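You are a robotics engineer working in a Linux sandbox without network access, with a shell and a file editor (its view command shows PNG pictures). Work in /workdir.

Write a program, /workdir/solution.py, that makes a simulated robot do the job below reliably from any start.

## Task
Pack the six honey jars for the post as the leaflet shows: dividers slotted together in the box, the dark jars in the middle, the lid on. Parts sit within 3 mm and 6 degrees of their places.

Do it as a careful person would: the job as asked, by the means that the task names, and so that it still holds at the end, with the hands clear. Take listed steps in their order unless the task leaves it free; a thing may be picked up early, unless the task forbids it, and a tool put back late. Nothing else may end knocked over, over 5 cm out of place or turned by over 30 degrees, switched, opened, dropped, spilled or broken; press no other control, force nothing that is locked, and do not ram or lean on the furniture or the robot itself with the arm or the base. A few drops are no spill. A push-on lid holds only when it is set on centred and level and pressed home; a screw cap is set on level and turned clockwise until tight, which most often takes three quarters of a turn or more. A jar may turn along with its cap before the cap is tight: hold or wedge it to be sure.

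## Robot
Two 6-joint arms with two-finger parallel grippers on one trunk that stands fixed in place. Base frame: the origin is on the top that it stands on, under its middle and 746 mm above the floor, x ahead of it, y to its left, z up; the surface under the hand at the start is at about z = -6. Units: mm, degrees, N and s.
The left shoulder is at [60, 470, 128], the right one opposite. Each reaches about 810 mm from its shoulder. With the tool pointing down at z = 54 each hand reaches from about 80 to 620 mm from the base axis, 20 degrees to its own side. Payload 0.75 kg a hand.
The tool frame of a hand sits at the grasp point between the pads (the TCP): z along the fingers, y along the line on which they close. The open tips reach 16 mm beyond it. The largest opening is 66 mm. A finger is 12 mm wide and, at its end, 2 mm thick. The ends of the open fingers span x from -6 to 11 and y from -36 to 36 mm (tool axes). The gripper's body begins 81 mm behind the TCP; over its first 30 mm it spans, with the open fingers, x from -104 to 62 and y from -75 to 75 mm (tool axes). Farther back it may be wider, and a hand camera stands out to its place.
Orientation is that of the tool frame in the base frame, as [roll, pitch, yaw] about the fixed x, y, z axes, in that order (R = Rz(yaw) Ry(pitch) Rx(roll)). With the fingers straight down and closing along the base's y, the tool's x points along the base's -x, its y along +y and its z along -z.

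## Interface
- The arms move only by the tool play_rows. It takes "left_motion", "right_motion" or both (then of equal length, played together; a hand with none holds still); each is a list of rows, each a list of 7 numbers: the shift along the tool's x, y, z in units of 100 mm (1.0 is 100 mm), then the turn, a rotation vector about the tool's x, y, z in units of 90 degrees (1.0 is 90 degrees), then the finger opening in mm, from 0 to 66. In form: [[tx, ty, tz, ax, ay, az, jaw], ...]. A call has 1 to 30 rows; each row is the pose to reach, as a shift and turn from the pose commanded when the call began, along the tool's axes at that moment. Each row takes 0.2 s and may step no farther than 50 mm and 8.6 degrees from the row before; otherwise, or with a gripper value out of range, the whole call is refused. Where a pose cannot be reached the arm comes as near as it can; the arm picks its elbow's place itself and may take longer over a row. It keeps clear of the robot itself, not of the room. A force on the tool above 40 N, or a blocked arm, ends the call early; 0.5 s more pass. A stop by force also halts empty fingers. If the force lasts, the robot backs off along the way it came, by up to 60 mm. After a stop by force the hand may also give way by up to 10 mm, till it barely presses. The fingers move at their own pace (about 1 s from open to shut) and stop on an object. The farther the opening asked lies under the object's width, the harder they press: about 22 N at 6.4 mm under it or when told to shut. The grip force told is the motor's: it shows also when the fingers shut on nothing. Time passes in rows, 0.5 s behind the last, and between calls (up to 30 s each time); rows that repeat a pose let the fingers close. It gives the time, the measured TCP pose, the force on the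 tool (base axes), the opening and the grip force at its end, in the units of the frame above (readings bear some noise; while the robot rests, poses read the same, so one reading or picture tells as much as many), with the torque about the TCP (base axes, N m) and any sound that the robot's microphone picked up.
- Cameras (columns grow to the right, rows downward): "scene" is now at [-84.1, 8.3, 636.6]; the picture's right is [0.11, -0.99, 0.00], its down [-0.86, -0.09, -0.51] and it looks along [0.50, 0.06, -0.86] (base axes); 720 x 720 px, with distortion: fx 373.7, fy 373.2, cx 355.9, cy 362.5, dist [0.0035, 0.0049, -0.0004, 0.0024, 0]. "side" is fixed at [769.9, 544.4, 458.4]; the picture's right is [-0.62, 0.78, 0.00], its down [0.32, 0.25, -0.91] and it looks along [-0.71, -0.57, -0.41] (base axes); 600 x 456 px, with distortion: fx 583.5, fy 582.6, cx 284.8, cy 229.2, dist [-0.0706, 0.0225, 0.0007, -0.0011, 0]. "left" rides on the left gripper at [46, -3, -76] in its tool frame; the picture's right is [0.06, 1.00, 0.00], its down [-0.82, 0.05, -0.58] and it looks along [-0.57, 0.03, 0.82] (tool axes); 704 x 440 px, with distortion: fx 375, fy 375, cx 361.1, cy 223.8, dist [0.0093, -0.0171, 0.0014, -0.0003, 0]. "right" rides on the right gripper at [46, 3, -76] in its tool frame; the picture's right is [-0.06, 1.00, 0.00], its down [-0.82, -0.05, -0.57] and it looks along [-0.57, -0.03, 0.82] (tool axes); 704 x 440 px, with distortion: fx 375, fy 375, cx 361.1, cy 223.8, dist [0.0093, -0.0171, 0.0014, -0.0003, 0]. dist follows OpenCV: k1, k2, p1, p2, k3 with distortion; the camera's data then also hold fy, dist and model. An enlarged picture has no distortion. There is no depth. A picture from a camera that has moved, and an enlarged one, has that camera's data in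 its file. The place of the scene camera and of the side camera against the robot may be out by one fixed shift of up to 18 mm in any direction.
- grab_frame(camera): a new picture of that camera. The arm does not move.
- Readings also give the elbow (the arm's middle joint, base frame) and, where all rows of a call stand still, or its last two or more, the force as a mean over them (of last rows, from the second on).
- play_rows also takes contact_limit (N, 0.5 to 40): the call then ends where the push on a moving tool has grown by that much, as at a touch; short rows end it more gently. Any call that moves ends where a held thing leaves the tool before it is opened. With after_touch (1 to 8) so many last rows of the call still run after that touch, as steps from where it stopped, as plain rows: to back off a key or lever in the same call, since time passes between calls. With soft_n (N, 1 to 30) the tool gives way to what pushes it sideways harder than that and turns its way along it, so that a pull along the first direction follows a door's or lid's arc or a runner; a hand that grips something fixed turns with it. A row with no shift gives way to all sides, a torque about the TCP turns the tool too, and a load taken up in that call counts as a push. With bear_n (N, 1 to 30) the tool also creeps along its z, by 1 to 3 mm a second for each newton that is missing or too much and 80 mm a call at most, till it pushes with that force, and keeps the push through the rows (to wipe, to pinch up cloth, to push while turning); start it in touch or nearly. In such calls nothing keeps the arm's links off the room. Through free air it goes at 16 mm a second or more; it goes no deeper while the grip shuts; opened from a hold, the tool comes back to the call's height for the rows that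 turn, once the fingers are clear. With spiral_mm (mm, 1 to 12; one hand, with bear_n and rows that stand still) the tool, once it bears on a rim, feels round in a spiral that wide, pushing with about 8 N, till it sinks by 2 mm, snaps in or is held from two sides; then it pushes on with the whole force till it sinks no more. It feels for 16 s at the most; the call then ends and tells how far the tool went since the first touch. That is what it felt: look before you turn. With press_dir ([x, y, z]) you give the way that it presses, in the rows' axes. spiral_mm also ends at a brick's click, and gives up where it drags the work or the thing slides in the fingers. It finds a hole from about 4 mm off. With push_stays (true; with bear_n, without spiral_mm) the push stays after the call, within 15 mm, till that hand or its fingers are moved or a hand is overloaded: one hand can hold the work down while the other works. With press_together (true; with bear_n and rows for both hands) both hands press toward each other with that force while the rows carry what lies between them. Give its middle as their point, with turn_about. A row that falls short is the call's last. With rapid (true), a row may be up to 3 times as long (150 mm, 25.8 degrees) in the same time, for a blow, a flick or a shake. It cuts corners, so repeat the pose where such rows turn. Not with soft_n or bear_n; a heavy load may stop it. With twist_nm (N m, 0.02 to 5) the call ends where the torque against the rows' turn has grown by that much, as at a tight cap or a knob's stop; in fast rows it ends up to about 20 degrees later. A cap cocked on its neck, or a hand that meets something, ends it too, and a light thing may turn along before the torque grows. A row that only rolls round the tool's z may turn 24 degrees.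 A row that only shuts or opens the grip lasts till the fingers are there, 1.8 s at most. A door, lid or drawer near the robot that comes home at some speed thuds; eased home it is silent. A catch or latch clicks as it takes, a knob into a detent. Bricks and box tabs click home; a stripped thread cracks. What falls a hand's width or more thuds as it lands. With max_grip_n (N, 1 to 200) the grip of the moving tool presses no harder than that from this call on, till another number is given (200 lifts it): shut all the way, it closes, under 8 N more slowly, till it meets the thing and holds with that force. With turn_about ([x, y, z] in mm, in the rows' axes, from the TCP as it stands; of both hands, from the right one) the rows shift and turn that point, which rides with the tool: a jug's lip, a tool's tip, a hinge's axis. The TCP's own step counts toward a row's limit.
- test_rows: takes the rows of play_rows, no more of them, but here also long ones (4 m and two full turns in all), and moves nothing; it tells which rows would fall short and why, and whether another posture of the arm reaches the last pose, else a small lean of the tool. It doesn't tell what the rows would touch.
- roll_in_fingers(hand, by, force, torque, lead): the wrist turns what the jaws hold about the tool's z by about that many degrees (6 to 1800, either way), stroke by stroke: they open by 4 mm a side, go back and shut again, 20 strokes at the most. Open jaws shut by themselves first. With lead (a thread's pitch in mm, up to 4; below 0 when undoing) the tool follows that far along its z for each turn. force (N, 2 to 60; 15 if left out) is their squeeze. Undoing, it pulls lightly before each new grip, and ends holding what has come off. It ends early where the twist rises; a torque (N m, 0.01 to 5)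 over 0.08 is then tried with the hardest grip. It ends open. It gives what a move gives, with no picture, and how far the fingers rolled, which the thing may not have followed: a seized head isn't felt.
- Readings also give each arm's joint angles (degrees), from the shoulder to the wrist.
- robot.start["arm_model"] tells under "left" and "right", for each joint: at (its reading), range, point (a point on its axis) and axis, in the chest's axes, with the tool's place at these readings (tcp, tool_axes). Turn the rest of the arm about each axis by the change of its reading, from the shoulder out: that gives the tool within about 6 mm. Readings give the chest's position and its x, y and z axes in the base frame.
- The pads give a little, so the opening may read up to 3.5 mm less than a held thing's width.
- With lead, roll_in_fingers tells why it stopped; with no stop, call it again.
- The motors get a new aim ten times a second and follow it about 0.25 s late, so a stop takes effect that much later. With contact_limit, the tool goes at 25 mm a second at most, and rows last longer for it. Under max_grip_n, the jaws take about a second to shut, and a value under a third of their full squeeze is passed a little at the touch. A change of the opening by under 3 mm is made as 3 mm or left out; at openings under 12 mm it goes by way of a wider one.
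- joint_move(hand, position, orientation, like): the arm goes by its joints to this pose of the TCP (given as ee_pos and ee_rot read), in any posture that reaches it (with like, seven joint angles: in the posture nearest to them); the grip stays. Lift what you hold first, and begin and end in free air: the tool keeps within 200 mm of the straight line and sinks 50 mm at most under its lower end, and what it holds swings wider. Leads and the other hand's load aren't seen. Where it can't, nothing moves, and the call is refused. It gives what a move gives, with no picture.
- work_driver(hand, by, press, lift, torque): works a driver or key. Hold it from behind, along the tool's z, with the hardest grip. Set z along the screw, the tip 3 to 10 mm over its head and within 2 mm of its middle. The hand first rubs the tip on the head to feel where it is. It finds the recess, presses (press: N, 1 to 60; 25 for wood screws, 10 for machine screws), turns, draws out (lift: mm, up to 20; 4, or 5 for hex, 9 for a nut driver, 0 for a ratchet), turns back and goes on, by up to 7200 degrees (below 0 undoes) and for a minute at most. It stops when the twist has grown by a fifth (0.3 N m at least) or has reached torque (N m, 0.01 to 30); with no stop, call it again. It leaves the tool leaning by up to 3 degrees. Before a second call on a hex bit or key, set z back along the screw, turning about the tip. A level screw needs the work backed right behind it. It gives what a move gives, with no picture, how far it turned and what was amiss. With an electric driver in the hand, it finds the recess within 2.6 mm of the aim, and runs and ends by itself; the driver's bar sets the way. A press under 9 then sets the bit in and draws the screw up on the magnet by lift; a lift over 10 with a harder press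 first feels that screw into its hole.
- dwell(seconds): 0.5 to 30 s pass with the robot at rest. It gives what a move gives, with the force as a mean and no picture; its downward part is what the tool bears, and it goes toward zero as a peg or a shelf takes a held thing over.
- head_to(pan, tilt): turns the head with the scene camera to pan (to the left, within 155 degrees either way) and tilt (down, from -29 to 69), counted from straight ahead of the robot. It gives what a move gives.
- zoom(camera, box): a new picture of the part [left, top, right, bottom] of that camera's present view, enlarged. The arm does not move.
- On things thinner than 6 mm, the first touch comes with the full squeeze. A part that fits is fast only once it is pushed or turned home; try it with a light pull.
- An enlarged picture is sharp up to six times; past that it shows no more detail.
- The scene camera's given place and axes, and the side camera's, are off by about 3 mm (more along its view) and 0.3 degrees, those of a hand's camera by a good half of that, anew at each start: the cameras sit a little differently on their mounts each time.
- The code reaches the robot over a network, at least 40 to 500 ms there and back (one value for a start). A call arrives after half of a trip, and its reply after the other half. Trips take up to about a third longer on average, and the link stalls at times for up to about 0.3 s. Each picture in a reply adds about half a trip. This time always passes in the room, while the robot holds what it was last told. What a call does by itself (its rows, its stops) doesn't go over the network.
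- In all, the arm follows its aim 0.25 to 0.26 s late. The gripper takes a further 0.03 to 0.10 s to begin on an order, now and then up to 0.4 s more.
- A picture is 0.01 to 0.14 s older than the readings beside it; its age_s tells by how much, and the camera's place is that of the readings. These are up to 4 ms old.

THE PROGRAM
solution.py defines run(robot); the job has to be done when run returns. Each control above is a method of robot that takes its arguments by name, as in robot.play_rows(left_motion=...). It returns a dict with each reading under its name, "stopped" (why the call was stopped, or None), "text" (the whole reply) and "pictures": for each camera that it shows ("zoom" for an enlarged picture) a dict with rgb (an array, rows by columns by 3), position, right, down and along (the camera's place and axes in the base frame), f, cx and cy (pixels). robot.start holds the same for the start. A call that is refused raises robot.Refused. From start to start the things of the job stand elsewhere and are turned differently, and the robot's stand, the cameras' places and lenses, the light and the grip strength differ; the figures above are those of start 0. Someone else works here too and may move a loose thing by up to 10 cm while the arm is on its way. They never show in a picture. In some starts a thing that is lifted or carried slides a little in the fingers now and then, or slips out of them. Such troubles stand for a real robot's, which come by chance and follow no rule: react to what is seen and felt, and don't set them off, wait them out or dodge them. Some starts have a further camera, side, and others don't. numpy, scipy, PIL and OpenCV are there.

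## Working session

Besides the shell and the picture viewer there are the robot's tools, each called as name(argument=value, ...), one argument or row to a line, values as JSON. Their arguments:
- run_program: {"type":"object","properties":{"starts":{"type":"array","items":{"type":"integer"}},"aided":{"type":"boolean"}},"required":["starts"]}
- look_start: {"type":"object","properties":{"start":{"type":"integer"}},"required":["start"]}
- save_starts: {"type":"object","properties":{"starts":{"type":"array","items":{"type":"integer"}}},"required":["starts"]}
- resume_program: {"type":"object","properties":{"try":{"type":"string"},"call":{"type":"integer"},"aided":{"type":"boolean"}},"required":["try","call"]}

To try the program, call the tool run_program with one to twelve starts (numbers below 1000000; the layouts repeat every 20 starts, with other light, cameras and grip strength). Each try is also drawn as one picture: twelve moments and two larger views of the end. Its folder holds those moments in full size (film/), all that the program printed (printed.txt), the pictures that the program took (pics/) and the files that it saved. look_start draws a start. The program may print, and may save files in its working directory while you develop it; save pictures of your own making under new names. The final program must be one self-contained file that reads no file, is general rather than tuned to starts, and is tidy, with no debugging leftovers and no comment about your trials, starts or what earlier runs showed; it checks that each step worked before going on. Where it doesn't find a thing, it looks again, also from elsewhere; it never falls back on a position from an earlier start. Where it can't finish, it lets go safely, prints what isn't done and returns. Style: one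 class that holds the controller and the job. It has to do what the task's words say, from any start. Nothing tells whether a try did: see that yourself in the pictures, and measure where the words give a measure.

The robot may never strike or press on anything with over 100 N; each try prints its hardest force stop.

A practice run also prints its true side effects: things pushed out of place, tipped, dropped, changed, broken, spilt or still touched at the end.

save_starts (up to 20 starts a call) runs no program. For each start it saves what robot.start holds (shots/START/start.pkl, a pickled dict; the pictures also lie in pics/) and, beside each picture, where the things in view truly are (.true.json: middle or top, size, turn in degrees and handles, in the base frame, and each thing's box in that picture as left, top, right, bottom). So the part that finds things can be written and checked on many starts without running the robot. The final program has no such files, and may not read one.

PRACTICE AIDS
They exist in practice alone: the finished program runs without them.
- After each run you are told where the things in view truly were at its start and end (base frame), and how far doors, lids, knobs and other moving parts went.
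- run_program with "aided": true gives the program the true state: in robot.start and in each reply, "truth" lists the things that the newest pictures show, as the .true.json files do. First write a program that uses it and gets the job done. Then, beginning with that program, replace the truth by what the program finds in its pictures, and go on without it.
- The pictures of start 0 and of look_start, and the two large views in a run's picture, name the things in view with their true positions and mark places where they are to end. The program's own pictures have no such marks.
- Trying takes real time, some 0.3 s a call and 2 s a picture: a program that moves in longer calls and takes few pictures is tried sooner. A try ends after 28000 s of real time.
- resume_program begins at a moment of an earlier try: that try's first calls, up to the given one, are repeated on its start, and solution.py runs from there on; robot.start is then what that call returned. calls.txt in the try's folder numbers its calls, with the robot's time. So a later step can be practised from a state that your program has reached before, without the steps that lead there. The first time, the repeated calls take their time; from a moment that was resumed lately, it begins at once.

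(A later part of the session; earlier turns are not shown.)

```bash
cd /workdir; cat src/30_fit.py src/40_see.py
```

```text
    # ------------------------------------------------------------ fitting shapes to pictures

    def world(self, name):
        """World pose of a thing; one in a hand or in the box is stored relative to that."""
        holder = self.holder.get(name)
        return self.pose[holder] @ self.pose[name] if holder else self.pose[name]

    def remember(self, name, pose, holder=None, model=None):
        self.pose[name] = inverse(self.pose[holder]) @ pose if holder else pose
        self.shape[name], self.holder[name] = model or SHAPES[kind_of(name)], holder

    def forget(self, *names):
        for name in names:
            for table in (self.pose, self.shape, self.holder):
                table.pop(name, None)

    def held_by(self, holder):
        return [name for name in self.holder if self.holder[name] == holder]

    def camera_pose(self, view):
        return self.pose[view.hand] @ view.mount if view.hand else view.mount

    def project(self, view, points):
        local = apply(inverse(self.camera_pose(view)), points)
        depth = np.maximum(local[..., 2], 1.0)
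        x, y = local[..., 0] / depth, local[..., 1] / depth
        k1, k2, p1, p2, k3 = view.dist
        r2 = np.minimum(x * x + y * y, 2.5)
        radial = 1 + r2 * (k1 + r2 * (k2 + r2 * k3))
        cross = np.clip(x * y, -2, 2)
        bent = np.stack([x * radial + 2 * p1 * cross + p2 * (r2 + 2 * np.minimum(x * x, 2.5)),
                         y * radial + 2 * p2 * cross + p1 * (r2 + 2 * np.minimum(y * y, 2.5))], -1)
        return bent * view.focal + view.centre

    def facing_edges(self, name, eye):
        """Edge samples of a thing that face `eye`: point, half length, inward way, contrast."""
        pose, model = self.world(name), self.shape[name]
        eye = apply(inverse(pose), eye)
        point, half, face, other, crease, outline = (model.edges[:, i:i + 3] for i in range(0, 18, 3))
        radius = model.edges[:, 18:]
        sight = unit(eye - point)
        first, second = dot(face, sight) > 0.03, dot(other, sight) > 0.03
        both = (first & second)[:, None]
        across = unit(np.cross(sight, half))
        across *= np.sign(dot(across, face + other))[:, None]
        point = point + radius * (np.where(both, unit(face + other), across) - face - other)
        overlap = dot(face, other)[:, None]
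        inward = np.where(both, unit(overlap * face - other), -across)
        lit = np.sign((face - other) @ pose[2, :3] + 0.2)[:, None]
        contrast = np.where(both, crease * lit, outline)
        keep = (first | second) & ~np.isnan(contrast[:, 0])
        rows = [np.hstack([point, half, inward, contrast])[keep]]
        away = np.hypot(eye[0], eye[1])
        for size, height in model.flanks:
            if away > 1.5 * size:
                for side in (1, -1):
                    angle = np.arctan2(eye[1], eye[0]) + side * np.arccos(size / away)
                    out = np.array([np.cos(angle), np.sin(angle), 0])
                    rows.append(np.r_[out * size + Z * height, Z * 1.5, -out, UNLIKE][None])
        rows, rotation = np.vstack(rows), pose[:3, :3].T
        return apply(pose, rows[:, :3]), rows[:, 3:6] @ rotation, rows[:, 6:9] @ rotation, rows[:, 9:]

    def in_sight(self, view, points):
        """Which points lie in the picture and are not hidden by a known thing or a hand."""
        eye = self.camera_pose(view)[:3, 3]
        pixels = np.round(self.project(view, points)).astype(int)
        size = np.array(view.clear.shape[::-1])
        inside = np.clip(pixels, 0, size - 1)
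        seen = np.all((pixels > 3) & (pixels < size - 4), 1) & view.clear[inside[:, 1], inside[:, 0]]
        for name, model in self.shape.items():
            back = inverse(self.world(name))
            origin, ends = apply(back, eye), apply(back, points)
            for low, high in model.blocks:
                seen &= ~hits_block(origin, ends, low + 0.8, high - 0.8)
        return seen

    def measure(self, view, name, free, spread):
        """Looks across each visible edge sample for colour steps of the right kind.

        Returns, per sample, the offsets (pixels) and weights of the best steps, and how
        the sample moves with the free poses, whose uncertainty `spread` sets the search.
        """
        samples = self.facing_edges(name, self.camera_pose(view)[:3, 3])
        seen = self.in_sight(view, samples[0])
        if not seen.any():
            return None
        point, half, inward, contrast = (a[seen] for a in samples)
        pixel = self.project(view, point)
        along = self.project(view, point + half) - pixel
        normal = unit(along[:, ::-1] * [1, -1])
        slope = np.stack([dot(self.project(view, point + 0.1 * a) - pixel, normal) / 0.1 for a in (X, Y, Z)], 1)
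        outward = np.where(dot(slope, inward) > 0, -1.0, 1.0)[:, None]
        normal, slope = normal * outward, slope * outward

        columns = []
        for moved in free:
            sign = (moved in (name, self.holder.get(name))) - (moved == view.hand)
            pose = self.world(moved)
            local, lever = slope @ pose[:3, :3], apply(inverse(pose), point)
            columns.append(sign * np.hstack([local, np.radians(np.cross(lever, local))]))
        jacobian = np.hstack(columns)
        doubt = np.linalg.norm(jacobian @ spread, axis=1)
        limit = np.minimum(2.5 * doubt + 4, 90)

        offsets = np.arange(-int(limit.max()) - 4, int(limit.max()) + 5)
        grid = (pixel[:, None, None] + offsets[None, :, None, None] * normal[:, None, None]
                + np.linspace(-0.9, 0.9, 9)[None, None, :, None] * along[:, None, None]).astype(np.float32)
        strip = cv2.remap(view.image, grid.reshape(len(pixel), -1, 2), None, cv2.INTER_LINEAR,
                          borderMode=cv2.BORDER_REPLICATE).reshape(len(pixel), len(offsets), 9, 3).mean(2)
        clear = cv2.remap(view.clear.astype(np.uint8), grid[:, :, 4].copy(), None, cv2.INTER_NEAREST)
        gradient = gaussian_filter1d(strip, 1.0, axis=1, order=1)
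        grey = gradient.mean(2, keepdims=True)
        strength = np.sqrt(grey[..., 0] ** 2 + 2 * dot(gradient - grey, gradient - grey))
        before, after = np.roll(strength, 1, 1), np.roll(strength, -1, 1)
        logs = np.log(gaussian_filter1d(strip, 0.8, axis=1) + 0.04)
        step = np.roll(logs, 2, 1) - np.roll(logs, -2, 1)
        grey = step.mean(2, keepdims=True)
        any_step = np.sqrt(grey[..., 0] ** 2 + 2 * dot(step - grey, step - grey)) / 0.18
        weight = np.where(contrast.any(1)[:, None], dot(step, contrast[:, None]), any_step)
        weight = np.tanh(np.maximum(1.5 * weight - 0.3, 0))
        weight *= (strength > before) & (strength >= after) & (np.abs(offsets) <= limit[:, None]) & (clear > 0)
        place = offsets + 0.5 * (after - before) / np.maximum(2 * strength - before - after, 1e-6)
        best = np.argsort(-weight, axis=1)[:, :6]
        weight = np.take_along_axis(weight, best, 1)
        place = np.where(weight > 0, np.take_along_axis(place, best, 1), 0)
        return SimpleNamespace(name=name, view=view, pixel=pixel, normal=normal, jacobian=jacobian,
                               doubt=doubt, place=place, weight=weight)

    def fit(self, sightings, free, tries=24):
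        """Adjusts poses until the things' edges lie on those in the pictures.

        `sightings` lists (view, names); `free` maps a name to the uncertainty of its pose
        (three shifts and three turns along its own axes, or a matrix). Returns for each (camera,
        name) the share of the visible edge samples that found their edge, and their number.
        """
        prior = block_diag(*(spread if np.ndim(spread) == 2 else about(0 * X, spread) for spread in free.values()))
        first = {name: self.pose[name].copy() for name in free}
        quality = {(view.hand or "scene", name): (0.0, 0) for view, names in sightings for name in names}
        for scale, count in ((1.0, tries), (0.2, max(1, tries // 4)), (0.03, 1)):
            found = [self.measure(view, name, free, prior * scale) for view, names in sightings for name in names]
            found = [f for f in found if f]
            if not found:
                return quality
            jacobian, doubt, place, weight = (np.concatenate([getattr(f, key) for f in found])
                                              for key in ("jacobian", "doubt", "place", "weight"))
            jacobian = jacobian @ prior
            so_far = np.linalg.solve(prior, np.concatenate([step_between(first[name], self.pose[name]) for name in free]))
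            steps = self.random.normal(size=(count, len(prior))) * scale
            steps[0] = 0
            for blur in (0.3, 0.3, 0.2, 0.15, 0.1, 0.07, 0.04, 0.02, 0.01, 0, 0, 0):
                variance = (0.7 ** 2 + (blur * doubt) ** 2)[:, None]
                miss = place - (steps @ jacobian.T)[..., None]
                match = weight * np.exp(-miss ** 2 / variance / 2)
                total = match.sum(2)
                share = 0.3 * match / (total[..., None] + 0.15) / variance
                normal = (jacobian.T * share.sum(2)[:, None]) @ jacobian + np.eye(len(prior))
                pull = dot(share, miss) @ jacobian - (so_far + steps)
                steps = steps + np.linalg.solve(normal, pull[..., None])[..., 0]
            best = np.argmax(0.3 * np.log(total + 0.15).sum(1) - dot(so_far + steps, so_far + steps) / 2)
            for name, step in zip(free, (prior @ steps[best]).reshape(-1, 6)):
                self.pose[name] = stepped(self.pose[name], step)
        covariance = prior @ np.linalg.inv(normal[best]) @ prior.T
        self.covariance = {name: covariance[6 * i:6 * i + 6, 6 * i:6 * i + 6] for i, name in enumerate(free)}
        hits = np.any((weight > 0.25) & (np.abs(miss[best]) < 1.3), 1)
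        for f, hit in zip(found, np.split(hits, np.cumsum([len(f.pixel) for f in found])[:-1])):
            quality[f.view.hand or "scene", f.name] = (hit.mean(), int(hit.sum()))
        return quality

    # ------------------------------------------------------------ pictures

    def view_of(self, picture, hand=None):
        """A picture with its camera model, scaled to the grey top and with the robot masked."""
        axes = np.transpose([picture["right"], picture["down"], picture["along"]])
        mount = frame(picture["position"], Rotation.from_matrix(axes).as_matrix())
        if hand:
            if self.arm[hand].mount is None:
                self.arm[hand].mount = inverse(self.read_pose(hand)) @ mount
            mount = self.arm[hand].mount
        image = np.asarray(picture["rgb"], np.float32)
        view = SimpleNamespace(hand=hand, mount=mount, centre=np.array([picture["cx"], picture["cy"]]),
                               focal=np.array([picture["f"], picture.get("fy", picture["f"])]),
                               dist=np.array(picture.get("dist", np.zeros(5)), float), traits=None)
        if hand or "scene" not in self.white:
            smooth = cv2.blur(image, (5, 5))
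            if hand:
                colours = smooth[::6, ::6].reshape(-1, 3)
            else:
                top = np.mgrid[-100:380:8, -320:320:8, 0:1].reshape(3, 1, -1).T
                colours = cv2.remap(smooth, self.project(view, top).astype(np.float32), None, cv2.INTER_NEAREST)[:, 0]
            level = colours.mean(1)
            grey = (np.ptp(colours, axis=1) < 0.25 * level) & (level > 0.6 * np.percentile(level, 80))
            self.white[hand or "scene"] = (np.median(colours[grey], 0) if grey.sum() > 50 and not hand
                                           else np.full(3, max(np.percentile(level, 85), 20)))
        view.image = (image / self.white[hand or "scene"]).astype(np.float32)
        view.clear = ~(self.finger_mask(view) if hand else self.arm_mask(view))
        return view

    def cover(self, view, hulls):
        mask = np.zeros(view.image.shape[:2], np.uint8)
        for points in hulls:
            pixels = np.clip(self.project(view, points), -9000, 9000).astype(np.int32)
            cv2.fillConvexPoly(mask, cv2.convexHull(pixels), 1)
        return mask

    def finger_hulls(self, hand):
        return [apply(self.pose[hand], (part + Y * self.width(hand) / 2) * [1, side, 1])
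                for part in (FINGER_WEDGE, FINGER_KNUCKLE) for side in (1, -1)]

    def finger_mask(self, view):
        mask = self.cover(view, self.finger_hulls(view.hand))
        smooth = cv2.blur(view.image, (5, 5))
        black = (smooth.max(2) < 0.4) & (np.ptp(smooth, axis=2) < 0.06)
        mask |= cv2.dilate(mask, np.ones((15, 15))) & black
        return cv2.dilate(mask, np.ones((7, 7))) > 0

    def arm_mask(self, view):
        hulls, cube = [], corners([-32] * 3, [32] * 3)
        for hand in HANDS:
            tool, _, points = self.forward(hand, self.arm[hand].joints)
            points = points + self.pose[hand][:3, 3] - tool[:3, 3]
            hulls += [np.vstack([cube + points[a], cube + points[b]]) for a, b in ((1, 2), (2, 4))]
            hulls += [apply(self.pose[hand], corners(*part)) for part in HAND_BLOCKS] + self.finger_hulls(hand)
        return cv2.dilate(self.cover(view, hulls), np.ones((9, 9))) > 0

    def hand_view(self, hand):
        return self.view_of(self.robot.grab_frame(camera=hand)["pictures"][hand], hand)

    def close_view(self, points, margin):
        """An enlarged scene picture of `points`, with `margin` mm round them."""
        points = np.reshape(points, (-1, 1, 3)) + compass(8) * margin
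        pixels = self.project(self.overview, points).reshape(-1, 2)
        size = np.array(self.overview.clear.shape[::-1])
        half = int(np.clip(np.ptp(pixels, axis=0).max() / 2, size.min() / 12, size.min() / 2))
        u, v = np.clip((pixels.min(0) + pixels.max(0)) / 2, half, size - half).astype(int).tolist()
        reply = self.robot.zoom(camera="scene", box=[u - half, v - half, u + half, v + half])
        return self.view_of(reply["pictures"]["zoom"])

    def view_round(self, middle, radius):
        """An enlarged view of a ball; one taken since the last overview serves again if it holds it."""
        for view in self.closer:
            pixels = self.project(view, middle + compass(8) * (radius + 8))
            if np.all((pixels > 0) & (pixels < view.clear.shape[::-1])) and np.ptp(pixels[:, 0]) > len(view.clear) / 4:
                return view
        self.closer.append(self.close_view(middle, max(radius + 15, 130)))
        return self.closer[-1]

    def box_view(self):
        return self.view_round(apply(self.pose["box"], Z * BOX_H), SHAPES["lid"].radius)

    # ------------------------------------------------------------ finding things

    def traits(self, view, points):
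        """Log brightness, log R/B and log G/R at a grid of points; like no colour where they don't show."""
        if view.traits is None:
            logs = np.log(cv2.GaussianBlur(view.image, (0, 0), 0.4 + view.focal[0] / 1200) + 0.04)
            view.traits = np.dstack([logs.mean(2), logs[..., 0] - logs[..., 2], logs[..., 1] - logs[..., 0]])
            view.traits[~view.clear] = (0, 0, 3)
        pixels = self.project(view, points).astype(np.float32)
        return cv2.remap(view.traits, pixels, None, cv2.INTER_LINEAR, borderValue=(0, 0, 3))

    def likeness(self, view, kind, poses, patches=None):
        """How well the picture's colours agree (0 to 1) with a part at each of `poses`."""
        poses = np.reshape(poses, (-1, 4, 4))
        rotations, origins = poses[:, :3, :3].transpose(0, 2, 1), poses[:, None, :3, 3]
        sight = unit(self.camera_pose(view)[:3, 3] - origins)
        samples, lights = [], []
        for spot in SHAPES[kind].patches[:patches]:
            normals = spot.normals @ rotations
            facing = np.maximum(dot(normals, sight), 0) ** 2 + 1e-6
            facing /= facing.sum(1, keepdims=True)
            traits = self.traits(view, origins + spot.points @ rotations) - (1 - np.maximum(normals[..., 2:], 0)) * SHADE
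            samples.append((spot, traits, facing))
            if spot.present:
                lights.append(dot(traits[..., 0], facing) - COLOURS[spot.colour][0][0])
        light = np.clip(np.mean(lights, 0), -0.4, 0.3)[:, None, None] * X
        score = np.ones(len(poses))
        for spot, traits, facing in samples:
            share = dot(resemblance(traits - light, spot.colour), facing)
            score *= share if spot.present else 1 - share
        return score

    def candidates(self, view, kind, resting):
        """The likeliest poses, by colour, of a part that rests in a given way."""
        model, step = SHAPES[kind], 4 if kind in JARS else 7
        grid, spot = self.ground(step), model.patches[0]
        near = resemblance(self.traits(view, grid + apply(resting.poses[0], spot.points[0]) * Z), spot.colour) > 0.3
        grid = grid[cv2.distanceTransform(np.uint8(~near), cv2.DIST_L2, 3) * step < model.radius]
        if not len(grid):
            return []
        shifts = np.zeros((len(grid), 4, 4))
        shifts[:, :3, 3] = grid
        scores = np.hstack([[self.likeness(view, kind, pose + part) for pose in resting.poses]
                            for part in np.array_split(shifts, len(grid) // 2000 + 1)])
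        found = []
        while len(found) < 10 and scores.max() > 0.06:
            i, j = np.unravel_index(scores.argmax(), scores.shape)
            self.log("candidate", kind, grid[j], i, scores[i, j])  # DEV
            found.append(resting.poses[i] + shifts[j])
            scores[:, np.linalg.norm(grid - grid[j], axis=1) < 36] = 0
        return found

    def level(self):
        """Height of the top that everything stands on."""
        return self.pose["box"][2, 3] if "box" in self.pose else 0.0

    def ground(self, step):
        """A grid of points on the top, as far as the hands reach."""
        x, y = np.mgrid[GROUND[0]:GROUND[2]:step, GROUND[1]:GROUND[3]:step]
        return np.dstack([x, y, np.full(x.shape, self.level())])

    def confirm(self, view, name, guesses, doubt, least, holder=None):
        """Fits a part from each of `guesses` and keeps it in mind if its edges are really there."""
        best = (least, None)
        for guess in guesses:
            self.remember(name, guess, holder)
            share, count = self.fit([(view, [name])], {name: doubt})[view.hand or "scene", name]
            if share > best[0] and count >= 12:
                best = (share, self.world(name))
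            if best[0] > 0.88:
                break
        self.forget(name)
        if best[1] is not None:
            self.remember(name, best[1], holder)
        return best[1] is not None

    def home_in(self, view, name, guess, resting):
        """Takes a closer look at a guess. Where the part may lean, poses round it are tried too."""
        kind, model = kind_of(name), SHAPES[kind_of(name)]
        middle, doubt, guesses = apply(guess, model.middle), about(model.middle, resting.doubt), [guess]
        if not view.hand:
            view = self.view_round(middle, model.radius)
        if not resting.steady:
            back = unit(self.camera_pose(view)[:3, 3] - middle)
            poses = np.array([frame(back * self.random.uniform(-15, 75)) @ stepped(guess, doubt @ step)
                              for step in self.random.normal(size=(600, 6))])
            guesses += list(poses[np.argsort(-self.likeness(view, kind, poses))[:8]])
            along = np.r_[15 * back @ guess[:3, :3], 0, 0, 0]
            doubt = np.linalg.cholesky(doubt @ doubt.T / 3 + np.outer(along, along))
        if not self.confirm(view, name, guesses, doubt, resting.least):
            return False
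        if self.likeness(view, kind, self.world(name))[0] < 0.1:
            self.forget(name)
        return name in self.pose

    def loose(self, kind):
        return [name for name in self.held_by(None) if kind_of(name) == kind]

    def taken(self, kind, pose):
        """Whether a known thing fills the middle of a part at this pose."""
        middle = apply(pose, SHAPES[kind].middle)[None]
        return any(distance_to_block(apply(inverse(self.world(name)), middle), *part) < 6
                   for name, model in self.shape.items() if kind_of(name) in (*JARS, "lid") for part in model.blocks)

    def search(self, view, wanted):
        """Locates loose parts, as many of each kind as `wanted`, the likelier ways to rest first."""
        for restings in zip(*(RESTS[kind] for kind in wanted)):
            for (kind, count), resting in zip(wanted.items(), restings):
                for guess in self.candidates(view, kind, resting) if len(self.loose(kind)) < count else ():
                    if len(self.loose(kind)) < count and not (kind in JARS and self.taken(kind, guess)):
                        self.home_in(view, f"{kind} loose {len(self.loose(kind))}", guess, resting)

    def find_box(self):
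        """Locates the box where it was last, or else anywhere; its ends keep their meaning."""
        last = self.pose.get("box")
        if last is not None:
            shaded = any(np.linalg.norm((self.world(lid) - last)[:2, 3]) < 120 for lid in self.loose("lid"))
            if self.confirm(self.box_view(), "box", [last], [4, 4, 0.1, 0.02, 0.02, 3], 0.3 if shaded else 0.75):
                return
        self.search(self.overview, {"box": 1})
        found = [self.pose[name] for name in self.loose("box")]
        self.forget(*self.loose("box"))
        if last is not None:
            self.remember("box", last)
        if not found:
            raise RuntimeError("the box is not to be seen")
        if last is None:
            self.remember("box", found[0])
        else:
            swing = wrapped(yaw_of(found[0]) - yaw_of(last), 180)
            self.remember("box", last @ upright(step_between(last, found[0])[:3] * [1, 1, 0], swing))
            self.fit([(self.box_view(), ["box"])], {"box": [4, 4, 0.3, 0.1, 0.1, 2]})

    def find_racked_cards(self):
        """Locates the dividers that stand in the holders on their board."""
        self.search(self.overview, {"board": 1})
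        for board in map(self.world, self.loose("board")):
            view = self.view_round(board[:3, 3], SHAPES["board"].radius)
            board = board @ upright([0, 0, BOARD_T], 0 if board[0, 1] > 0 else 180)
            for slot, kind in enumerate(("long", "short", "short")):
                self.confirm(view, f"{kind} loose {len(self.loose(kind))}", [board @ frame(Y * (-5 - RACK_PITCH * slot))],
                             [6, 1, 0.5, 1, 0.1, 0.5], 0.6)
```

```bash
cd /workdir; cat src/50_job.py; cat dev/tail.py; cat dev/tail_drop.py; cat dev/build.sh
```

```text
    # ------------------------------------------------------------ looking

    def survey(self):
        """With the hands aside, finds the box and sees which places in it are filled."""
        self.overview = self.view_of(self.robot.grab_frame(camera="scene")["pictures"]["scene"])
        self.forget(*(name for name in self.held_by(None) if name != "box"))
        view = self.find_box()
        for name in reversed(PLACES):
            kind, pose = kind_of(name), self.pose["box"] @ PLACES[name]
            if self.holder.get(name) in HANDS or ("lid on top" in self.packed and kind != "lid"):
                continue
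            if kind in CARDS and name in self.packed and any(kind_of(n) in JARS for n in self.packed):
                continue
            self.forget(name)
            self.packed.discard(name)
            if kind not in CARDS and self.likeness(view, kind, pose[:3, :3], pose[:3, 3], 1)[0] < 0.4:
                continue
            doubt = [0.7, 0.4, 1.5, 0.7, 1, 0.3] if kind in CARDS else [1.5, 1.5, 2, 1, 1, kind == "lid"]
            if self.confirm(view, name, pose, doubt, "box", least=0.5):
                miss = step_between(PLACES[name], self.pose[name])
                self.log("in box", name, miss)  # DEV
                if abs(miss[2]) < 5 and np.linalg.norm(miss[3:]) < 4:
                    self.remember(name, pose, "box")
                    self.fit([(view, [name])], {name: HANDLING[kind].play})
                    self.packed.add(name)

    def calibrate(self, hand):
        """First look with a hand: where its camera sits, and how far the arm is off."""
        arm, side = self.arm[hand], SIDE[hand]
        for aside, height in ((130, 170), (90, 140), (170, 200)):
            middle = self.pose["box"][:3, 3]
            spot = [max(middle[0], 170), middle[1] + side * aside, self.level() + height]
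            self.move(hand, fingers_down(spot, -side * 90), jaw=OPEN)
            picture = self.robot.grab_frame(camera=hand)["pictures"][hand]
            view = self.view_of(picture, hand)
            view.clear[:] = True
            self.remember("fingers", self.pose[hand], hand, fingers_shape(self.width(hand), arm.mount[:3, 3]))
            if self.fit([(view, ["fingers"])], {"fingers": [2, 2, 2, 0, 0, 0]})[hand, "fingers"][0] > 0.6:
                arm.mount = inverse(self.pose["fingers"]) @ arm.mount
            self.forget("fingers")
            view, expected = self.view_of(picture, hand), self.pose[hand]
            doubt = self.hand_doubt(hand)
            quality = self.fit([(view, list(self.shape))], {hand: doubt}, tries=160)
            if self.overall(quality.values()) > 0.6 and quality[hand, "box"][1] > 40:
                self.learn_error(hand, doubt)
                arm.calibrated = True
                return
            self.pose[hand] = expected
        raise RuntimeError(f"the {hand} hand's camera does not find the box")

    @staticmethod
    def overall(qualities):
        """Share of matched samples among the things that were found at all."""
        found = [(share, count) for share, count in qualities if count]
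        return sum(count for _, count in found) / max(1, sum(count / share for share, count in found))

    def look_at_part(self, hand, name):
        """Refines the poses of the hand and of the loose part under it."""
        view, doubt, expected = self.hand_view(hand), self.hand_doubt(hand), self.pose[hand]
        kind = kind_of(name)
        loose = [1, 0.7, 0.5, 0.7, 0.2, 0.4] if kind in CARDS else [1.5, 1.5, 1.5, 0.3, 0.3, 0.5 * (kind == "lid")]
        share, count = self.fit([(view, list(self.shape))], {hand: doubt, name: loose})[hand, name]
        if share < 0.5 or count < 12:
            self.pose[hand] = expected
            raise RuntimeError(f"the {kind} part is no longer where it was seen")
        self.learn_error(hand, doubt)

    def look_at_load(self, hand, name, slide=1.5, twist=1.0):
        """Refines the poses of the box, the hand and the part in it, from both cameras.

        `slide` and `twist` tell how far the part may have sunk and turned between the pads.
        """
        self.check_grip(hand, name)
        names = [n for n in self.shape if n == "box" or self.holder[n]]
        sightings = [(self.hand_view(hand), names), (self.box_view(), names)]
        doubt, before = self.hand_doubt(hand), dict(self.pose)
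        covered = kind_of(name) == "lid"
        least = 0.75 if not covered else 0.45 * (self.world(name)[2, 3] > self.level() + BOX_H)
        for moved, wider, tries in ((1, 1, 24), (8, 2.5, 80)):
            free = {hand: doubt, name: self.play_in_grip(name, slide * wider, twist * wider),
                    "box": [moved, moved, 0.1, 0.03, 0.03, 0.7 * moved],
                    **{n: HANDLING[kind_of(n)].play for n in self.held_by("box")}}
            quality = self.fit(sightings, free, tries)
            box, part = (self.overall([quality[hand, n], quality["scene", n]]) for n in ("box", name))
            if box >= least and part > 0.6:
                self.learn_error(hand, doubt)
                return
            self.pose.update(before)
        raise RuntimeError("the box has moved" if box < least else f"the {name} has shifted in the fingers")

    def play_in_grip(self, name, slide, twist):
        loose = [1.5, 0.8, slide, 0.8, twist, 0] if kind_of(name) in JARS else [1, 0.4, slide, 0.3, twist, 0.3]
        return about(apply(inverse(self.pose[name]), PAD), loose)

    # ------------------------------------------------------------ handling parts

    def holds(self, hand, name):
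        size = HANDLING[kind_of(name)].size
        self.log("grip", self.width(hand), self.reading[f"{hand}_grip_force"])  # DEV
        return max(size - 4.5, 0.6) < self.width(hand) < size + 3

    def check_grip(self, hand, name):
        if not self.holds(hand, name):
            raise RuntimeError(f"the {hand} hand does not hold the {name}")

    def strain(self, hand, pose, lift):
        """Cost of working at a tool pose and above it: grows near the arm's limits and the trunk."""
        joints, lifted = self.joints_for(hand, pose), self.joints_for(hand, raised(pose, lift))
        if joints is None or lifted is None:
            return np.inf
        trunk = apply(inverse(pose), np.arange(60, 400, 20)[:, None] * Z)
        room = min(distance_to_block(trunk, *np.array(part)) for part in HAND_BLOCKS)
        return (max(0, 65 - joints[ELBOW]) ** 2 / 25 + 2 * max(0, 34 - lifted[ELBOW]) + max(0, 55 - room)
                + max(0, abs(joints[WRIST_ROLL]) - 60) / 8 + max(0, 30 - joints[WRIST_BEND]))

    def crowding(self, pose, opening, name):
        """Cost of the hand coming near any thing but `name` at a tool pose."""
        finger = np.vstack([wires(FINGER_WEDGE, 16), FINGER_KNUCKLE]) + Y * opening / 2
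        points = apply(pose, np.vstack([finger, finger * [1, -1, 1],
                                        *(wires(corners(*part)[1::2], 8) for part in HAND_BLOCKS)]))
        room = points[:, 2].min() - self.level()
        for other, model in self.shape.items():
            if other != name and np.linalg.norm((self.world(other) - pose)[:2, 3]) < 250:
                local = apply(inverse(self.world(other)), points)
                room = min([room, *(distance_to_block(local, *part) for part in model.blocks)])
        return max(0, 7 - room) ** 2

    def plan(self, name, place):
        """Chooses the hand, its grip (a tool pose in the part's frame) and the part's seat in the box."""
        kind = kind_of(name)
        how = HANDLING[kind]
        spins = symmetries(name)
        ends = ((self.world(name), how.opening, 70), (self.pose["box"] @ PLACES[place], how.size + 8, how.clearance))
        options = []
        for hand, offset, lean in itertools.product(HANDS, how.offsets, how.leans):
            grip = fingers_down([offset, 0, how.height]) @ frame(rotation=turn(Y * lean)) @ frame(-PAD)
            take, put = ([self.strain(hand, pose @ spin @ grip, lift) for spin in spins] for pose, _, lift in ends)
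            if np.isinf(min(take) + min(put)):
                continue
            take, put = ([cost if np.isinf(cost) else cost + self.crowding(pose @ spin @ grip, opening, name)
                          for cost, spin in zip(costs, spins)] for costs, (pose, opening, _) in zip((take, put), ends))
            for (a, first), (b, second) in itertools.product(zip(take, spins), zip(put, spins)):
                swing = abs(wrapped(yaw_of(ends[1][0] @ second) - yaw_of(ends[0][0] @ first)))
                cost = a + b + swing / 60 + abs(lean) / 3 + abs(offset) / 4 + (offset > 0)
                options.append((cost, len(options), first, hand, grip, PLACES[place] @ second))
        if not options:
            raise RuntimeError(f"no hand reaches both the {place} and its place")
        _, _, first, hand, grip, seat = min(options)
        self.pose[name] = self.pose[name] @ first
        self.log("plan", place, min(options)[0], hand, yaw_of(self.world(name) @ grip) + 180, 180 - tilt_of(grip), grip[:3, 3])  # DEV
        return hand, grip, seat

    def pick(self, hand, name, grip, place):
        """Takes a loose part; from then on it goes by the name of its place."""
        opening = HANDLING[kind_of(name)].opening
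        above = raised(self.world(name) @ grip, 55)
        self.move(hand, raised(above, max(0, self.level() + 125 - above[2, 3])), above, jaw=max(opening, 36))
        self.look_at_part(hand, name)
        self.move(hand, raised(self.world(name) @ grip, 26), jaw=opening, pace=15)
        self.settle(hand, hand, raised(self.world(name) @ grip, 26), [2, 1.2, 3, 1, 1, 1], rounds=4)
        self.look_at_part(hand, name)
        self.move(hand, self.world(name) @ grip, pace=8)
        if not self.settle(hand, hand, self.world(name) @ grip, [1.3, 0.6, 1.3, 0.7, 1, 0.7], rounds=6):
            if np.linalg.norm(step_between(self.pose[hand], self.world(name) @ grip)[:3]) > 3.5:
                raise RuntimeError(f"the fingers do not get round the {place}")
        self.set_jaw(hand, 0)
        self.remember(place, self.world(name), hand)
        self.pose[place][1, 3] = 0
        self.forget(name)
        self.check_grip(hand, place)

    def tool_for(self, name, seat, height):
        """The tool pose that holds a part `height` over its seat in the box."""
        return self.pose["box"] @ raised(seat, height) @ inverse(self.pose[name])

    def carry(self, hand, name, seat):
        kind = kind_of(name)
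        rise = max(20, self.level() + (66 if kind in CARDS else 88) - self.world(name)[2, 3])
        start, end = raised(self.pose[hand], rise), self.tool_for(name, seat, HANDLING[kind].clearance)
        self.move(hand, raised(self.pose[hand], 20), pace=8, free_air=False)
        self.check_grip(hand, name)
        way = [start, raised(end, max(0, start[2, 3] - end[2, 3])), end]
        self.move(hand, *(pose for pose in way if self.joints_for(hand, pose) is not None), pace=25)

    def height_over(self, name, seat):
        """How far the highest corner of a part's underside is above its seat."""
        low, high = SHAPES[kind_of(name)].blocks[0]
        self.log("miss", step_between(self.pose["box"] @ seat, self.world(name)), self.reading[f"{self.holder[name]}_wrist_force"])  # DEV
        return apply(inverse(self.pose["box"] @ seat) @ self.world(name), corners(low, high)[::2])[:, 2].max()

    def insert(self, hand, name, seat):
        """Lines a held part up just over the rim, dips it in and takes it down to its seat."""
        kind, rim = kind_of(name), BOX_H - seat[2, 3]
        how = HANDLING[kind]
        self.look_at_load(hand, name, slide=4, twist=1.5)
        if kind not in CARDS:
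            self.settle(hand, name, self.pose["box"] @ raised(seat, how.clearance), [1.5, 1.5, 4, 1.5, 1.5, 2])
        for _ in range(6):
            self.move(hand, self.tool_for(name, seat, rim + 7), pace=8)
            self.look_at_load(hand, name)
            self.settle(hand, name, self.pose["box"] @ raised(seat, rim - 1), how.tolerance, hover=5)
            self.dip(hand, name, self.height_over(name, seat) - rim + 6)
            self.look_at_load(hand, name, twist=3)
            if self.height_over(name, seat) < rim - 2.5:
                break
        else:
            raise RuntimeError(f"the {name} does not go in")
        for push in (4, 10, 16):
            self.move(hand, self.tool_for(name, seat, 5), pace=5, free_air=False)
            if kind not in CARDS:
                self.look_at_load(hand, name)
                self.settle(hand, name, self.pose["box"] @ seat, how.tolerance, hover=4, rounds=6)
            self.dip(hand, name, min(self.height_over(name, seat), 8) + push)
            self.look_at_load(hand, name, twist=3)
            if self.height_over(name, seat) < 1 + push / 4:
                return
        raise RuntimeError(f"the {name} does not go down to its seat")

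    def release(self, hand, name):
        """Stops pressing, opens the fingers a little and draws them out upward."""
        self.drive(hand, [self.arm[hand].joints], free_air=False)
        self.remember(name, self.world(name), "box")
        self.set_jaw(hand, HANDLING[kind_of(name)].size + 8, rows=4)
        self.move(hand, raised(self.pose[hand], 28), pace=10, free_air=False)
        self.retreat(hand)

    def retreat(self, hand):
        """Lifts the hand over everything, drawing it towards its shoulder where it must."""
        pose = raised(self.pose[hand], max(0, self.level() + 135 + 25 * len(self.held_by(hand)) - self.pose[hand][2, 3]))
        inward = unit((self.arm[hand].points[0] - pose[:3, 3]) * [1, 1, 0])
        for back in range(0, 100, 10):
            if self.joints_for(hand, frame(inward * back) @ pose) is not None:
                self.move(hand, frame(inward * back) @ pose)
                return

    def clear_hands(self):
        """Brings both hands aside, whatever they were doing; a part that is held stays held."""
        for hand in HANDS:
            self.forget(*(name for name in self.held_by(hand) if not self.holds(hand, name)))
            if not self.held_by(hand) and self.arm[hand].jaw == 0:
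                self.set_jaw(hand, self.width(hand) + 10)
            if "box" in self.pose and self.pose[hand][2, 3] < self.level() + 130 + 20 * len(self.held_by(hand)):
                self.retreat(hand)
            self.park(hand)

    def fetch(self, place):
        """Finds and picks up the part for a place; returns the hand and the part's seat."""
        kind = kind_of(place)
        if kind in JARS:
            names = [name for jar in JARS for name in self.find_jars(
                jar, sum(kind_of(p) == jar and p not in self.packed for p in PLACES))]
        else:
            names = self.find_lid() + self.find_cards()
        names = [name for name in names if kind_of(name) == kind]
        if not names:
            raise RuntimeError(f"the {place} is not to be seen")
        hand, grip, seat = self.plan(names[0], place)
        if not self.arm[hand].calibrated:
            self.calibrate(hand)
            hand, grip, seat = self.plan(names[0], place)
        self.pick(hand, names[0], grip, place)
        return hand, seat

    def pack(self, place):
        hand = self.holder.get(place)
        if hand in HANDS:
            seats = [PLACES[place] @ spin for spin in symmetries(place)]
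            seat = min(seats, key=lambda s: self.strain(hand, self.tool_for(place, s, 0), 60)
                       + self.crowding(self.tool_for(place, s, 0), self.width(hand) + 9, place))
        else:
            hand, seat = self.fetch(place)
        self.carry(hand, place, seat)
        self.insert(hand, place, seat)
        self.release(hand, place)

    def run(self):
        setbacks = 0
        for _ in range(30):
            try:
                self.clear_hands()
                self.survey()
                missing = [place for place in PLACES if place not in self.packed]
                if not missing:
                    print("The jars are packed and the lid is on.")
                    return
                self.log("=====", missing[0])  # DEV
                self.pack((self.held_by("left") + self.held_by("right") + missing)[0])
                setbacks = 0
            except (RuntimeError, self.robot.Refused) as trouble:
                print(f"Setback: {trouble}")
                setbacks += 1
                if setbacks == 3:
                    break
        print("Not done:", ", ".join(place for place in PLACES if place not in self.packed))


def run(robot):
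    HoneyPacker(robot).run()


# ---- development logging
import pickle, traceback, time
np.set_printoptions(precision=2, suppress=True, linewidth=200)
_LOG, _FITS, _PICS = [], [], []
def _log(self, *a):
    _LOG.append(f"[{getattr(self.robot,'n',0)} {self.reading['time_s']:.0f}] " + " ".join(" ".join((f"{x:.2f}" if isinstance(x, float) else str(x)).split()) for x in a))
HoneyPacker.log = _log
_fit, _view = HoneyPacker.fit, HoneyPacker.view_of
def _view2(self, picture, hand=None):
    v = _view(self, picture, hand); v.n = getattr(self.robot,'n',0); v.white = self.white[hand or 'scene']; return v
def _fit2(self, sightings, free, tries=24):
    before = dict(self.pose)
    q = _fit(self, sightings, free, tries)
    _FITS.append(dict(before=before, after=dict(self.pose), holder=dict(self.holder), free=free, tries=tries,
        views=[({**{k: x for k, x in vars(v).items() if k not in ('image', 'maps', 'clear')}, 'clear': cv2.imencode('.png', v.clear.astype(np.uint8))[1]}, list(n)) for v, n in sightings]))
    self.log(f"fit#{len(_FITS)-1}", " ".join(f"{k[0][0]}:{''.join(w[:2] for w in k[1].split())}={v[0]:.2f}/{v[1]}" for k, v in q.items() if v[1] or (k[1] in free and self.holder.get(k[1]) != 'box')),
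             *(f"{n}{step_between(before[n], self.pose[n]).round(1)}" for n in free if self.holder.get(n) != 'box' or len(free) == 1))
    return q
HoneyPacker.fit, HoneyPacker.view_of = _fit2, _view2
class _R:
    def __init__(s, r):
        s.r, s.n, s.start, s.Refused, s.truth = r, 0, r.start, r.Refused, {}
    def __getattr__(s, k):
        def f(**a):
            s.n += 1
            out = getattr(s.r, k)(**a)
            extra = {x: y for x, y in out.items() if x not in s.start and 'allow' not in x and 'mean' not in x and x not in ('truth','pictures')} if k == 'play_rows' else None
            if out.get('stopped') or extra: _LOG.append(f"[{s.n}] !! {out.get('stopped')} {extra}")
            for t in out.get('truth') or []:
                key = (t['name'], *t['centre'], t.get('yaw'), t.get('tilt'))
                if key not in s.truth and 'shirt' not in key[0] and k != 'play_rows':
                    s.truth[key] = 1; _LOG.append(f"[{s.n}] truth {key}")
            return out
        return f
_print = print
def print(*a):
    _LOG.append("PRINT " + " ".join(map(str, a))); _print(*a)
def run(robot):
    t0 = time.time(); c0 = time.process_time()
    try:
        HoneyPacker(_R(robot)).run()
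    except Exception:
        _LOG.append(traceback.format_exc()); _print(traceback.format_exc()[-200:])
    _print(f"real {time.time()-t0:.0f} cpu {time.process_time()-c0:.0f}")
    open('log.txt', 'w').write("\n".join(_LOG) + "\n"); pickle.dump(_FITS, open('fits.pkl', 'wb'))

def _droprun(self):
    rng = np.random.default_rng(int(abs(self.robot.start['left_ee_pos'][0]) * 1000 + self.robot.start['pictures']['scene']['f'] * 100))
    data = []
    def snap(place):
        self.robot.dwell(seconds=2)
        r = self.robot.grab_frame(camera="scene"); pics = [r["pictures"]["scene"]]
        for y in (230, 0, -230):
            px = self.project(self.overview, self.pose['box'][:3, 3] + [50, y, 0]).astype(int)
            pics.append(self.robot.zoom(camera="scene", box=[int(px[0]-110), int(px[1]-110), int(px[0]+110), int(px[1]+110)])["pictures"]["zoom"])
        for p in pics: p['rgb'] = cv2.imencode('.png', p['rgb'])[1]
        data.append(dict(place=place, pics=pics, truth=r.get('truth'), reading={k: v for k, v in self.reading.items() if k != 'pictures'}, pose=dict(self.pose), white=self.white, n=self.robot.n))
        pickle.dump(data, open('drops.pkl', 'wb'))
    for place in ["long divider", "short divider 1", "short divider 2", "dark jar 1", "dark jar 2", "light jar 1", "light jar 2", "light jar 3", "lid on top"]:
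        try:
            self.clear_hands(); self.survey()
            hand, seat = self.fetch(place)
            kind = kind_of(place)
            rise = max(20, self.level() + (66 if kind in CARDS else 88) - self.world(place)[2, 3])
            start, end = raised(self.pose[hand], rise), self.tool_for(place, seat, HANDLING[kind].clearance)
            self.move(hand, raised(self.pose[hand], 20), pace=8, free_air=False)
            t = rng.uniform(-0.15, 0.9)
            if t < 0: self.move(hand, raised(start, t * 200))
            else:
                g = gap_between(start, end) * t
                self.move(hand, start, frame(start[:3, 3] + g[:3] * [1, 1, 0], turn(g[3:]) @ start[:3, :3]))
            self.set_jaw(hand, self.width(hand) + 8)
            self.forget(place); self.clear_hands(); snap(place)
        except RuntimeError as e:
            print(place, str(e)[:50])
            for h in HANDS:
                if self.held_by(h): self.set_jaw(h, self.width(h) + 8); self.forget(*self.held_by(h))
HoneyPacker.run = _droprun
#!/bin/bash
# build.sh dev|final
cd /workdir
if [ "$1" = final ]; then cat src/*.py | grep -v '# DEV$' > solution.py; else cat src/*.py dev/tail.py > solution.py; fi
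python3 -c "import ast;ast.parse(open('solution.py').read())"
```

```bash
cd /workdir; cat dev/drops.py dev/t20.py dev/t10.py dev/ed.py dev/lg.sh dev/ev.py; ls shots/6 shots/6/pics; ls runs | tail -30
```

```text
exec(open('/workdir/dev/dbg.py').read().split("if __name__")[0])
class FakeRobot:
    def __init__(s,start,d): s.start,s.d,s.nz=start,d,0
    def zoom(s,camera,box):
        # resample the stored pictures (zoom tiles where they cover, else the overview)
        s.nz+=1;o=s.d['pics'][0];k=720/(box[2]-box[0])
        p=dict(o);p['f']=p['fy']=o['f']*k;p['cx']=(o['cx']-box[0])*k;p['cy']=(o['cy']-box[1])*k;p['dist']=np.zeros(5)
        v,u=np.mgrid[0:720,0:720];R=np.array([o['right'],o['down'],o['along']])
        pts=np.array(o['position'])+np.dstack([(u-p['cx'])/p['f'],(v-p['cy'])/p['f'],np.ones_like(u)])@R*500
        out=None
        for q,view in zip(s.d['pics'],s.views):
            uv=s.P.project(view,pts).astype(np.float32);im=cv2.remap(q['rgb'],uv,None,cv2.INTER_LINEAR)
            if out is None: out=im
            else: m=np.all((uv>1)&(uv<718),2);out[m]=im[m]
        p['rgb']=out;return dict(pictures=dict(zoom=p))
def snapshots(starts=(1,3,4,9,12,17),run='013'):
    for s in starts:
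        start=pickle.load(open(f'/workdir/shots/{s}/start.pkl','rb'))
        for k,d in enumerate(pickle.load(open(f'/workdir/runs/{run}_start{s}/drops.pkl','rb'))):
            for p in d['pics']: p['rgb']=cv2.imdecode(p['rgb'],1)
            R=FakeRobot(start,d);P=HoneyPacker(R);R.P=P;P.take_reading(d['reading']);P.white=dict(d['white'])
            for h in HANDS:P.pose[h]=d['pose'][h]
            R.views=[P.view_of(p) for p in d['pics']];P.overview=R.views[0]
            P.remember('box',d['pose']['box'])
            if k==0:
                b=[t for t in d['truth'] if 'gift box' in t['name']][0]
                P.fit([(R.views[2],['box'])],{'box':[3,3,.1,.02,.02,2]});shift=P.pose['box'][:3,3]+Z*20-b['centre']
            T=[(t['name'].split()[0].replace('green','lid'),np.array(t['centre'])+shift,t.get('yaw'),t.get('tilt')) for t in d['truth'] if t['name'].split()[0] in('long','short','dark','light','green')]
            yield s,k,d['place'],P,T
MID={'long':18,'short':18,'dark':33,'light':33,'lid':38.5}
exec(open('/workdir/dev/drops.py').read())
import time
for s,k,place,P,T in snapshots([int(a) for a in sys.argv[1:]]):
    if 'divider' in place: continue
    t=time.time();P.search(P.overview,{'lid':1});t1=time.time()
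    try:P.find_box()
    except RuntimeError as e: print(e)
    P.search(P.overview,{'light':4,'dark':2});out=[]
    for kind,c,yaw,tilt in T:
        if kind in CARDS: continue
        e=[(np.linalg.norm(apply(P.pose[n],SHAPES[kind].middle)-c),n) for n in P.loose(kind)]
        if not e or min(e)[0]>25: out.append(f'MISS {kind} {c.round()} {tilt}');continue
        d,n=min(e)
        if tilt>3 or d>5 or tilt_of(P.pose[n])>3: out.append(f'{kind} {d:.1f} {tilt}/{tilt_of(P.pose[n]):.0f}')
        P.forget(n)
    print(s,k,f'{t1-t:.1f} {time.time()-t1:.1f}s z{P.robot.nz}',out,[('FALSE',n,P.pose[n][:3,3].round()) for n in P.held_by(None) if n!='box'])
exec(open('/workdir/dev/dbg.py').read().split("if __name__")[0])
import time,json
K={'honey gift box':'box','long card divider':'long','short card divider':'short','green box lid':'lid','light honey jar':'light','dark honey jar':'dark'}
def truth(s):
    T={}
    for f in glob.glob(f'/workdir/shots/{s}/pics/*.true.json'):
        j=json.load(open(f));j=j if isinstance(j,list) else j['things']
        for t in j: T[(t['name'],*t['centre'])]=t
    return list(T.values())
def setup(s):
    st=pickle.load(open(f'/workdir/shots/{s}/start.pkl','rb'))
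    P=HoneyPacker(SimpleNamespace(start=st))
    for i,t in enumerate(truth(s)):
        k=K.get(t['name'])
        if k and t.get('tilt',0)<10: P.remember(k if k=='box' else f'{k} loose {i}',upright(np.array(t['centre'])-Z*{'box':20,'long':18,'short':18,'lid':38.5}.get(k,33),t['yaw']))
    return P
if __name__=='__main__':
  for s in map(int,sys.argv[1:]):
    P=setup(s);o=[];t0=time.time()
    for pl in PLACES:
        n=[x for x in P.shape if kind_of(x)==kind_of(pl) and 'loose' in x]
        if not n: continue
        try:
            h,g,seat=P.plan(n[0],pl);a=P.joints_for(h,P.world(n[0])@g);e=P.pose['box']@seat@g;b=P.joints_for(h,e)
            o.append(f"{pl[:2]}:{h[0]} l{180-tilt_of(g):.0f} e{b[2]:.0f} r{b[5]:.0f} c{P.crowding(P.world(n[0])@g,HANDLING[kind_of(pl)].opening,n[0]):.0f}/{P.crowding(e,HANDLING[kind_of(pl)].size+8,n[0]):.0f}")
        except RuntimeError as x: o.append(str(x))
        P.forget(n[0]);P.remember(pl,P.pose['box']@PLACES[pl],'box')
    print(s,' | '.join(o),f'{time.time()-t0:.0f}s')
def sub(f,a,b,n=1):
    import glob; f=glob.glob(f'/workdir/src/{f}*')[0] if f[0].isdigit() else f
    s=open(f).read(); assert a in s,(f,a); open(f,'w').write(s.replace(a,b,n))
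def between(f,a,b,new):
    import glob; f=glob.glob(f'/workdir/src/{f}*')[0] if f[0].isdigit() else f
    s=open(f).read(); i=s.index(a); j=s.index(b,i) if b else len(s); open(f,'w').write(s[:i]+new+s[j:])
#!/bin/bash
# lg.sh run from to [extra exclude regex] [width]
grep -v -E "candidate|mean force|\] grip|${4:-XXXX}" /workdir/runs/$1/log.txt | awk -F'[][ ]' -v a=$2 -v b=$3 '($2>=a && $2<=b) || /^PRINT/' | cut -c1-${5:-200}
import sys,re,numpy as np,glob
np.set_printoptions(precision=1,suppress=True,linewidth=200)
A=[]
for d in sorted(sum((glob.glob(f'/workdir/runs/{r}') for r in sys.argv[1:]),[])):
    txt=open(d+'/log.txt').read()
    L=[eval(m[2]) for m in re.finditer(r'\[(\d+)\] truth (.*)',txt)]
    B=[t for t in L if 'gift box' in t[0]]
    if not B: continue
    b=B[-1];a=np.radians(b[4]);R=np.array([[np.cos(a),np.sin(a)],[-np.sin(a),np.cos(a)]]);out=[]
    for nm,x,y,z in [('dark',0,26,17),('dark',0,-26,17)]+[('light',i*52,j*26,17) for i in(1,-1) for j in(1,-1)]+[('green',0,0,42.5)]:
        c=[np.r_[R@(np.array(t[1:3])-b[1:3])-[x,y],t[3]-b[3]-z] for t in L if t[0].startswith(nm)]
        c=[e for e in c if np.linalg.norm(e[:2])<12 and abs(e[2])<2]
        out.append(np.linalg.norm(c[-1][:2]) if c else np.nan)
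        if c and nm!='green':A.append(c[-1][:2])
    print(d.split('/')[-1],np.array(out))
A=np.array(A);print('rms',np.sqrt((A**2).mean(0)),'max',abs(A).max(0),np.percentile(np.linalg.norm(A,axis=1),[50,90,99]))
shots/6:
pics
start.pkl

shots/6/pics:
000_left.json
000_left.png
000_left.true.json
000_right.json
000_right.png
000_right.true.json
000_scene.json
000_scene.png
000_scene.true.json
000_side.json
000_side.png
000_side.true.json
010_start2
010_start7
011_start1
011_start10
011_start11
011_start12
011_start13
011_start3
011_start4
011_start5
011_start8
011_start9
012_start14
012_start15
012_start16
012_start17
012_start18
012_start19
012_start20
012_start21
012_start23
012_start24
012_start28
012_start32
013_start1
013_start12
013_start17
013_start3
013_start4
013_start9
```

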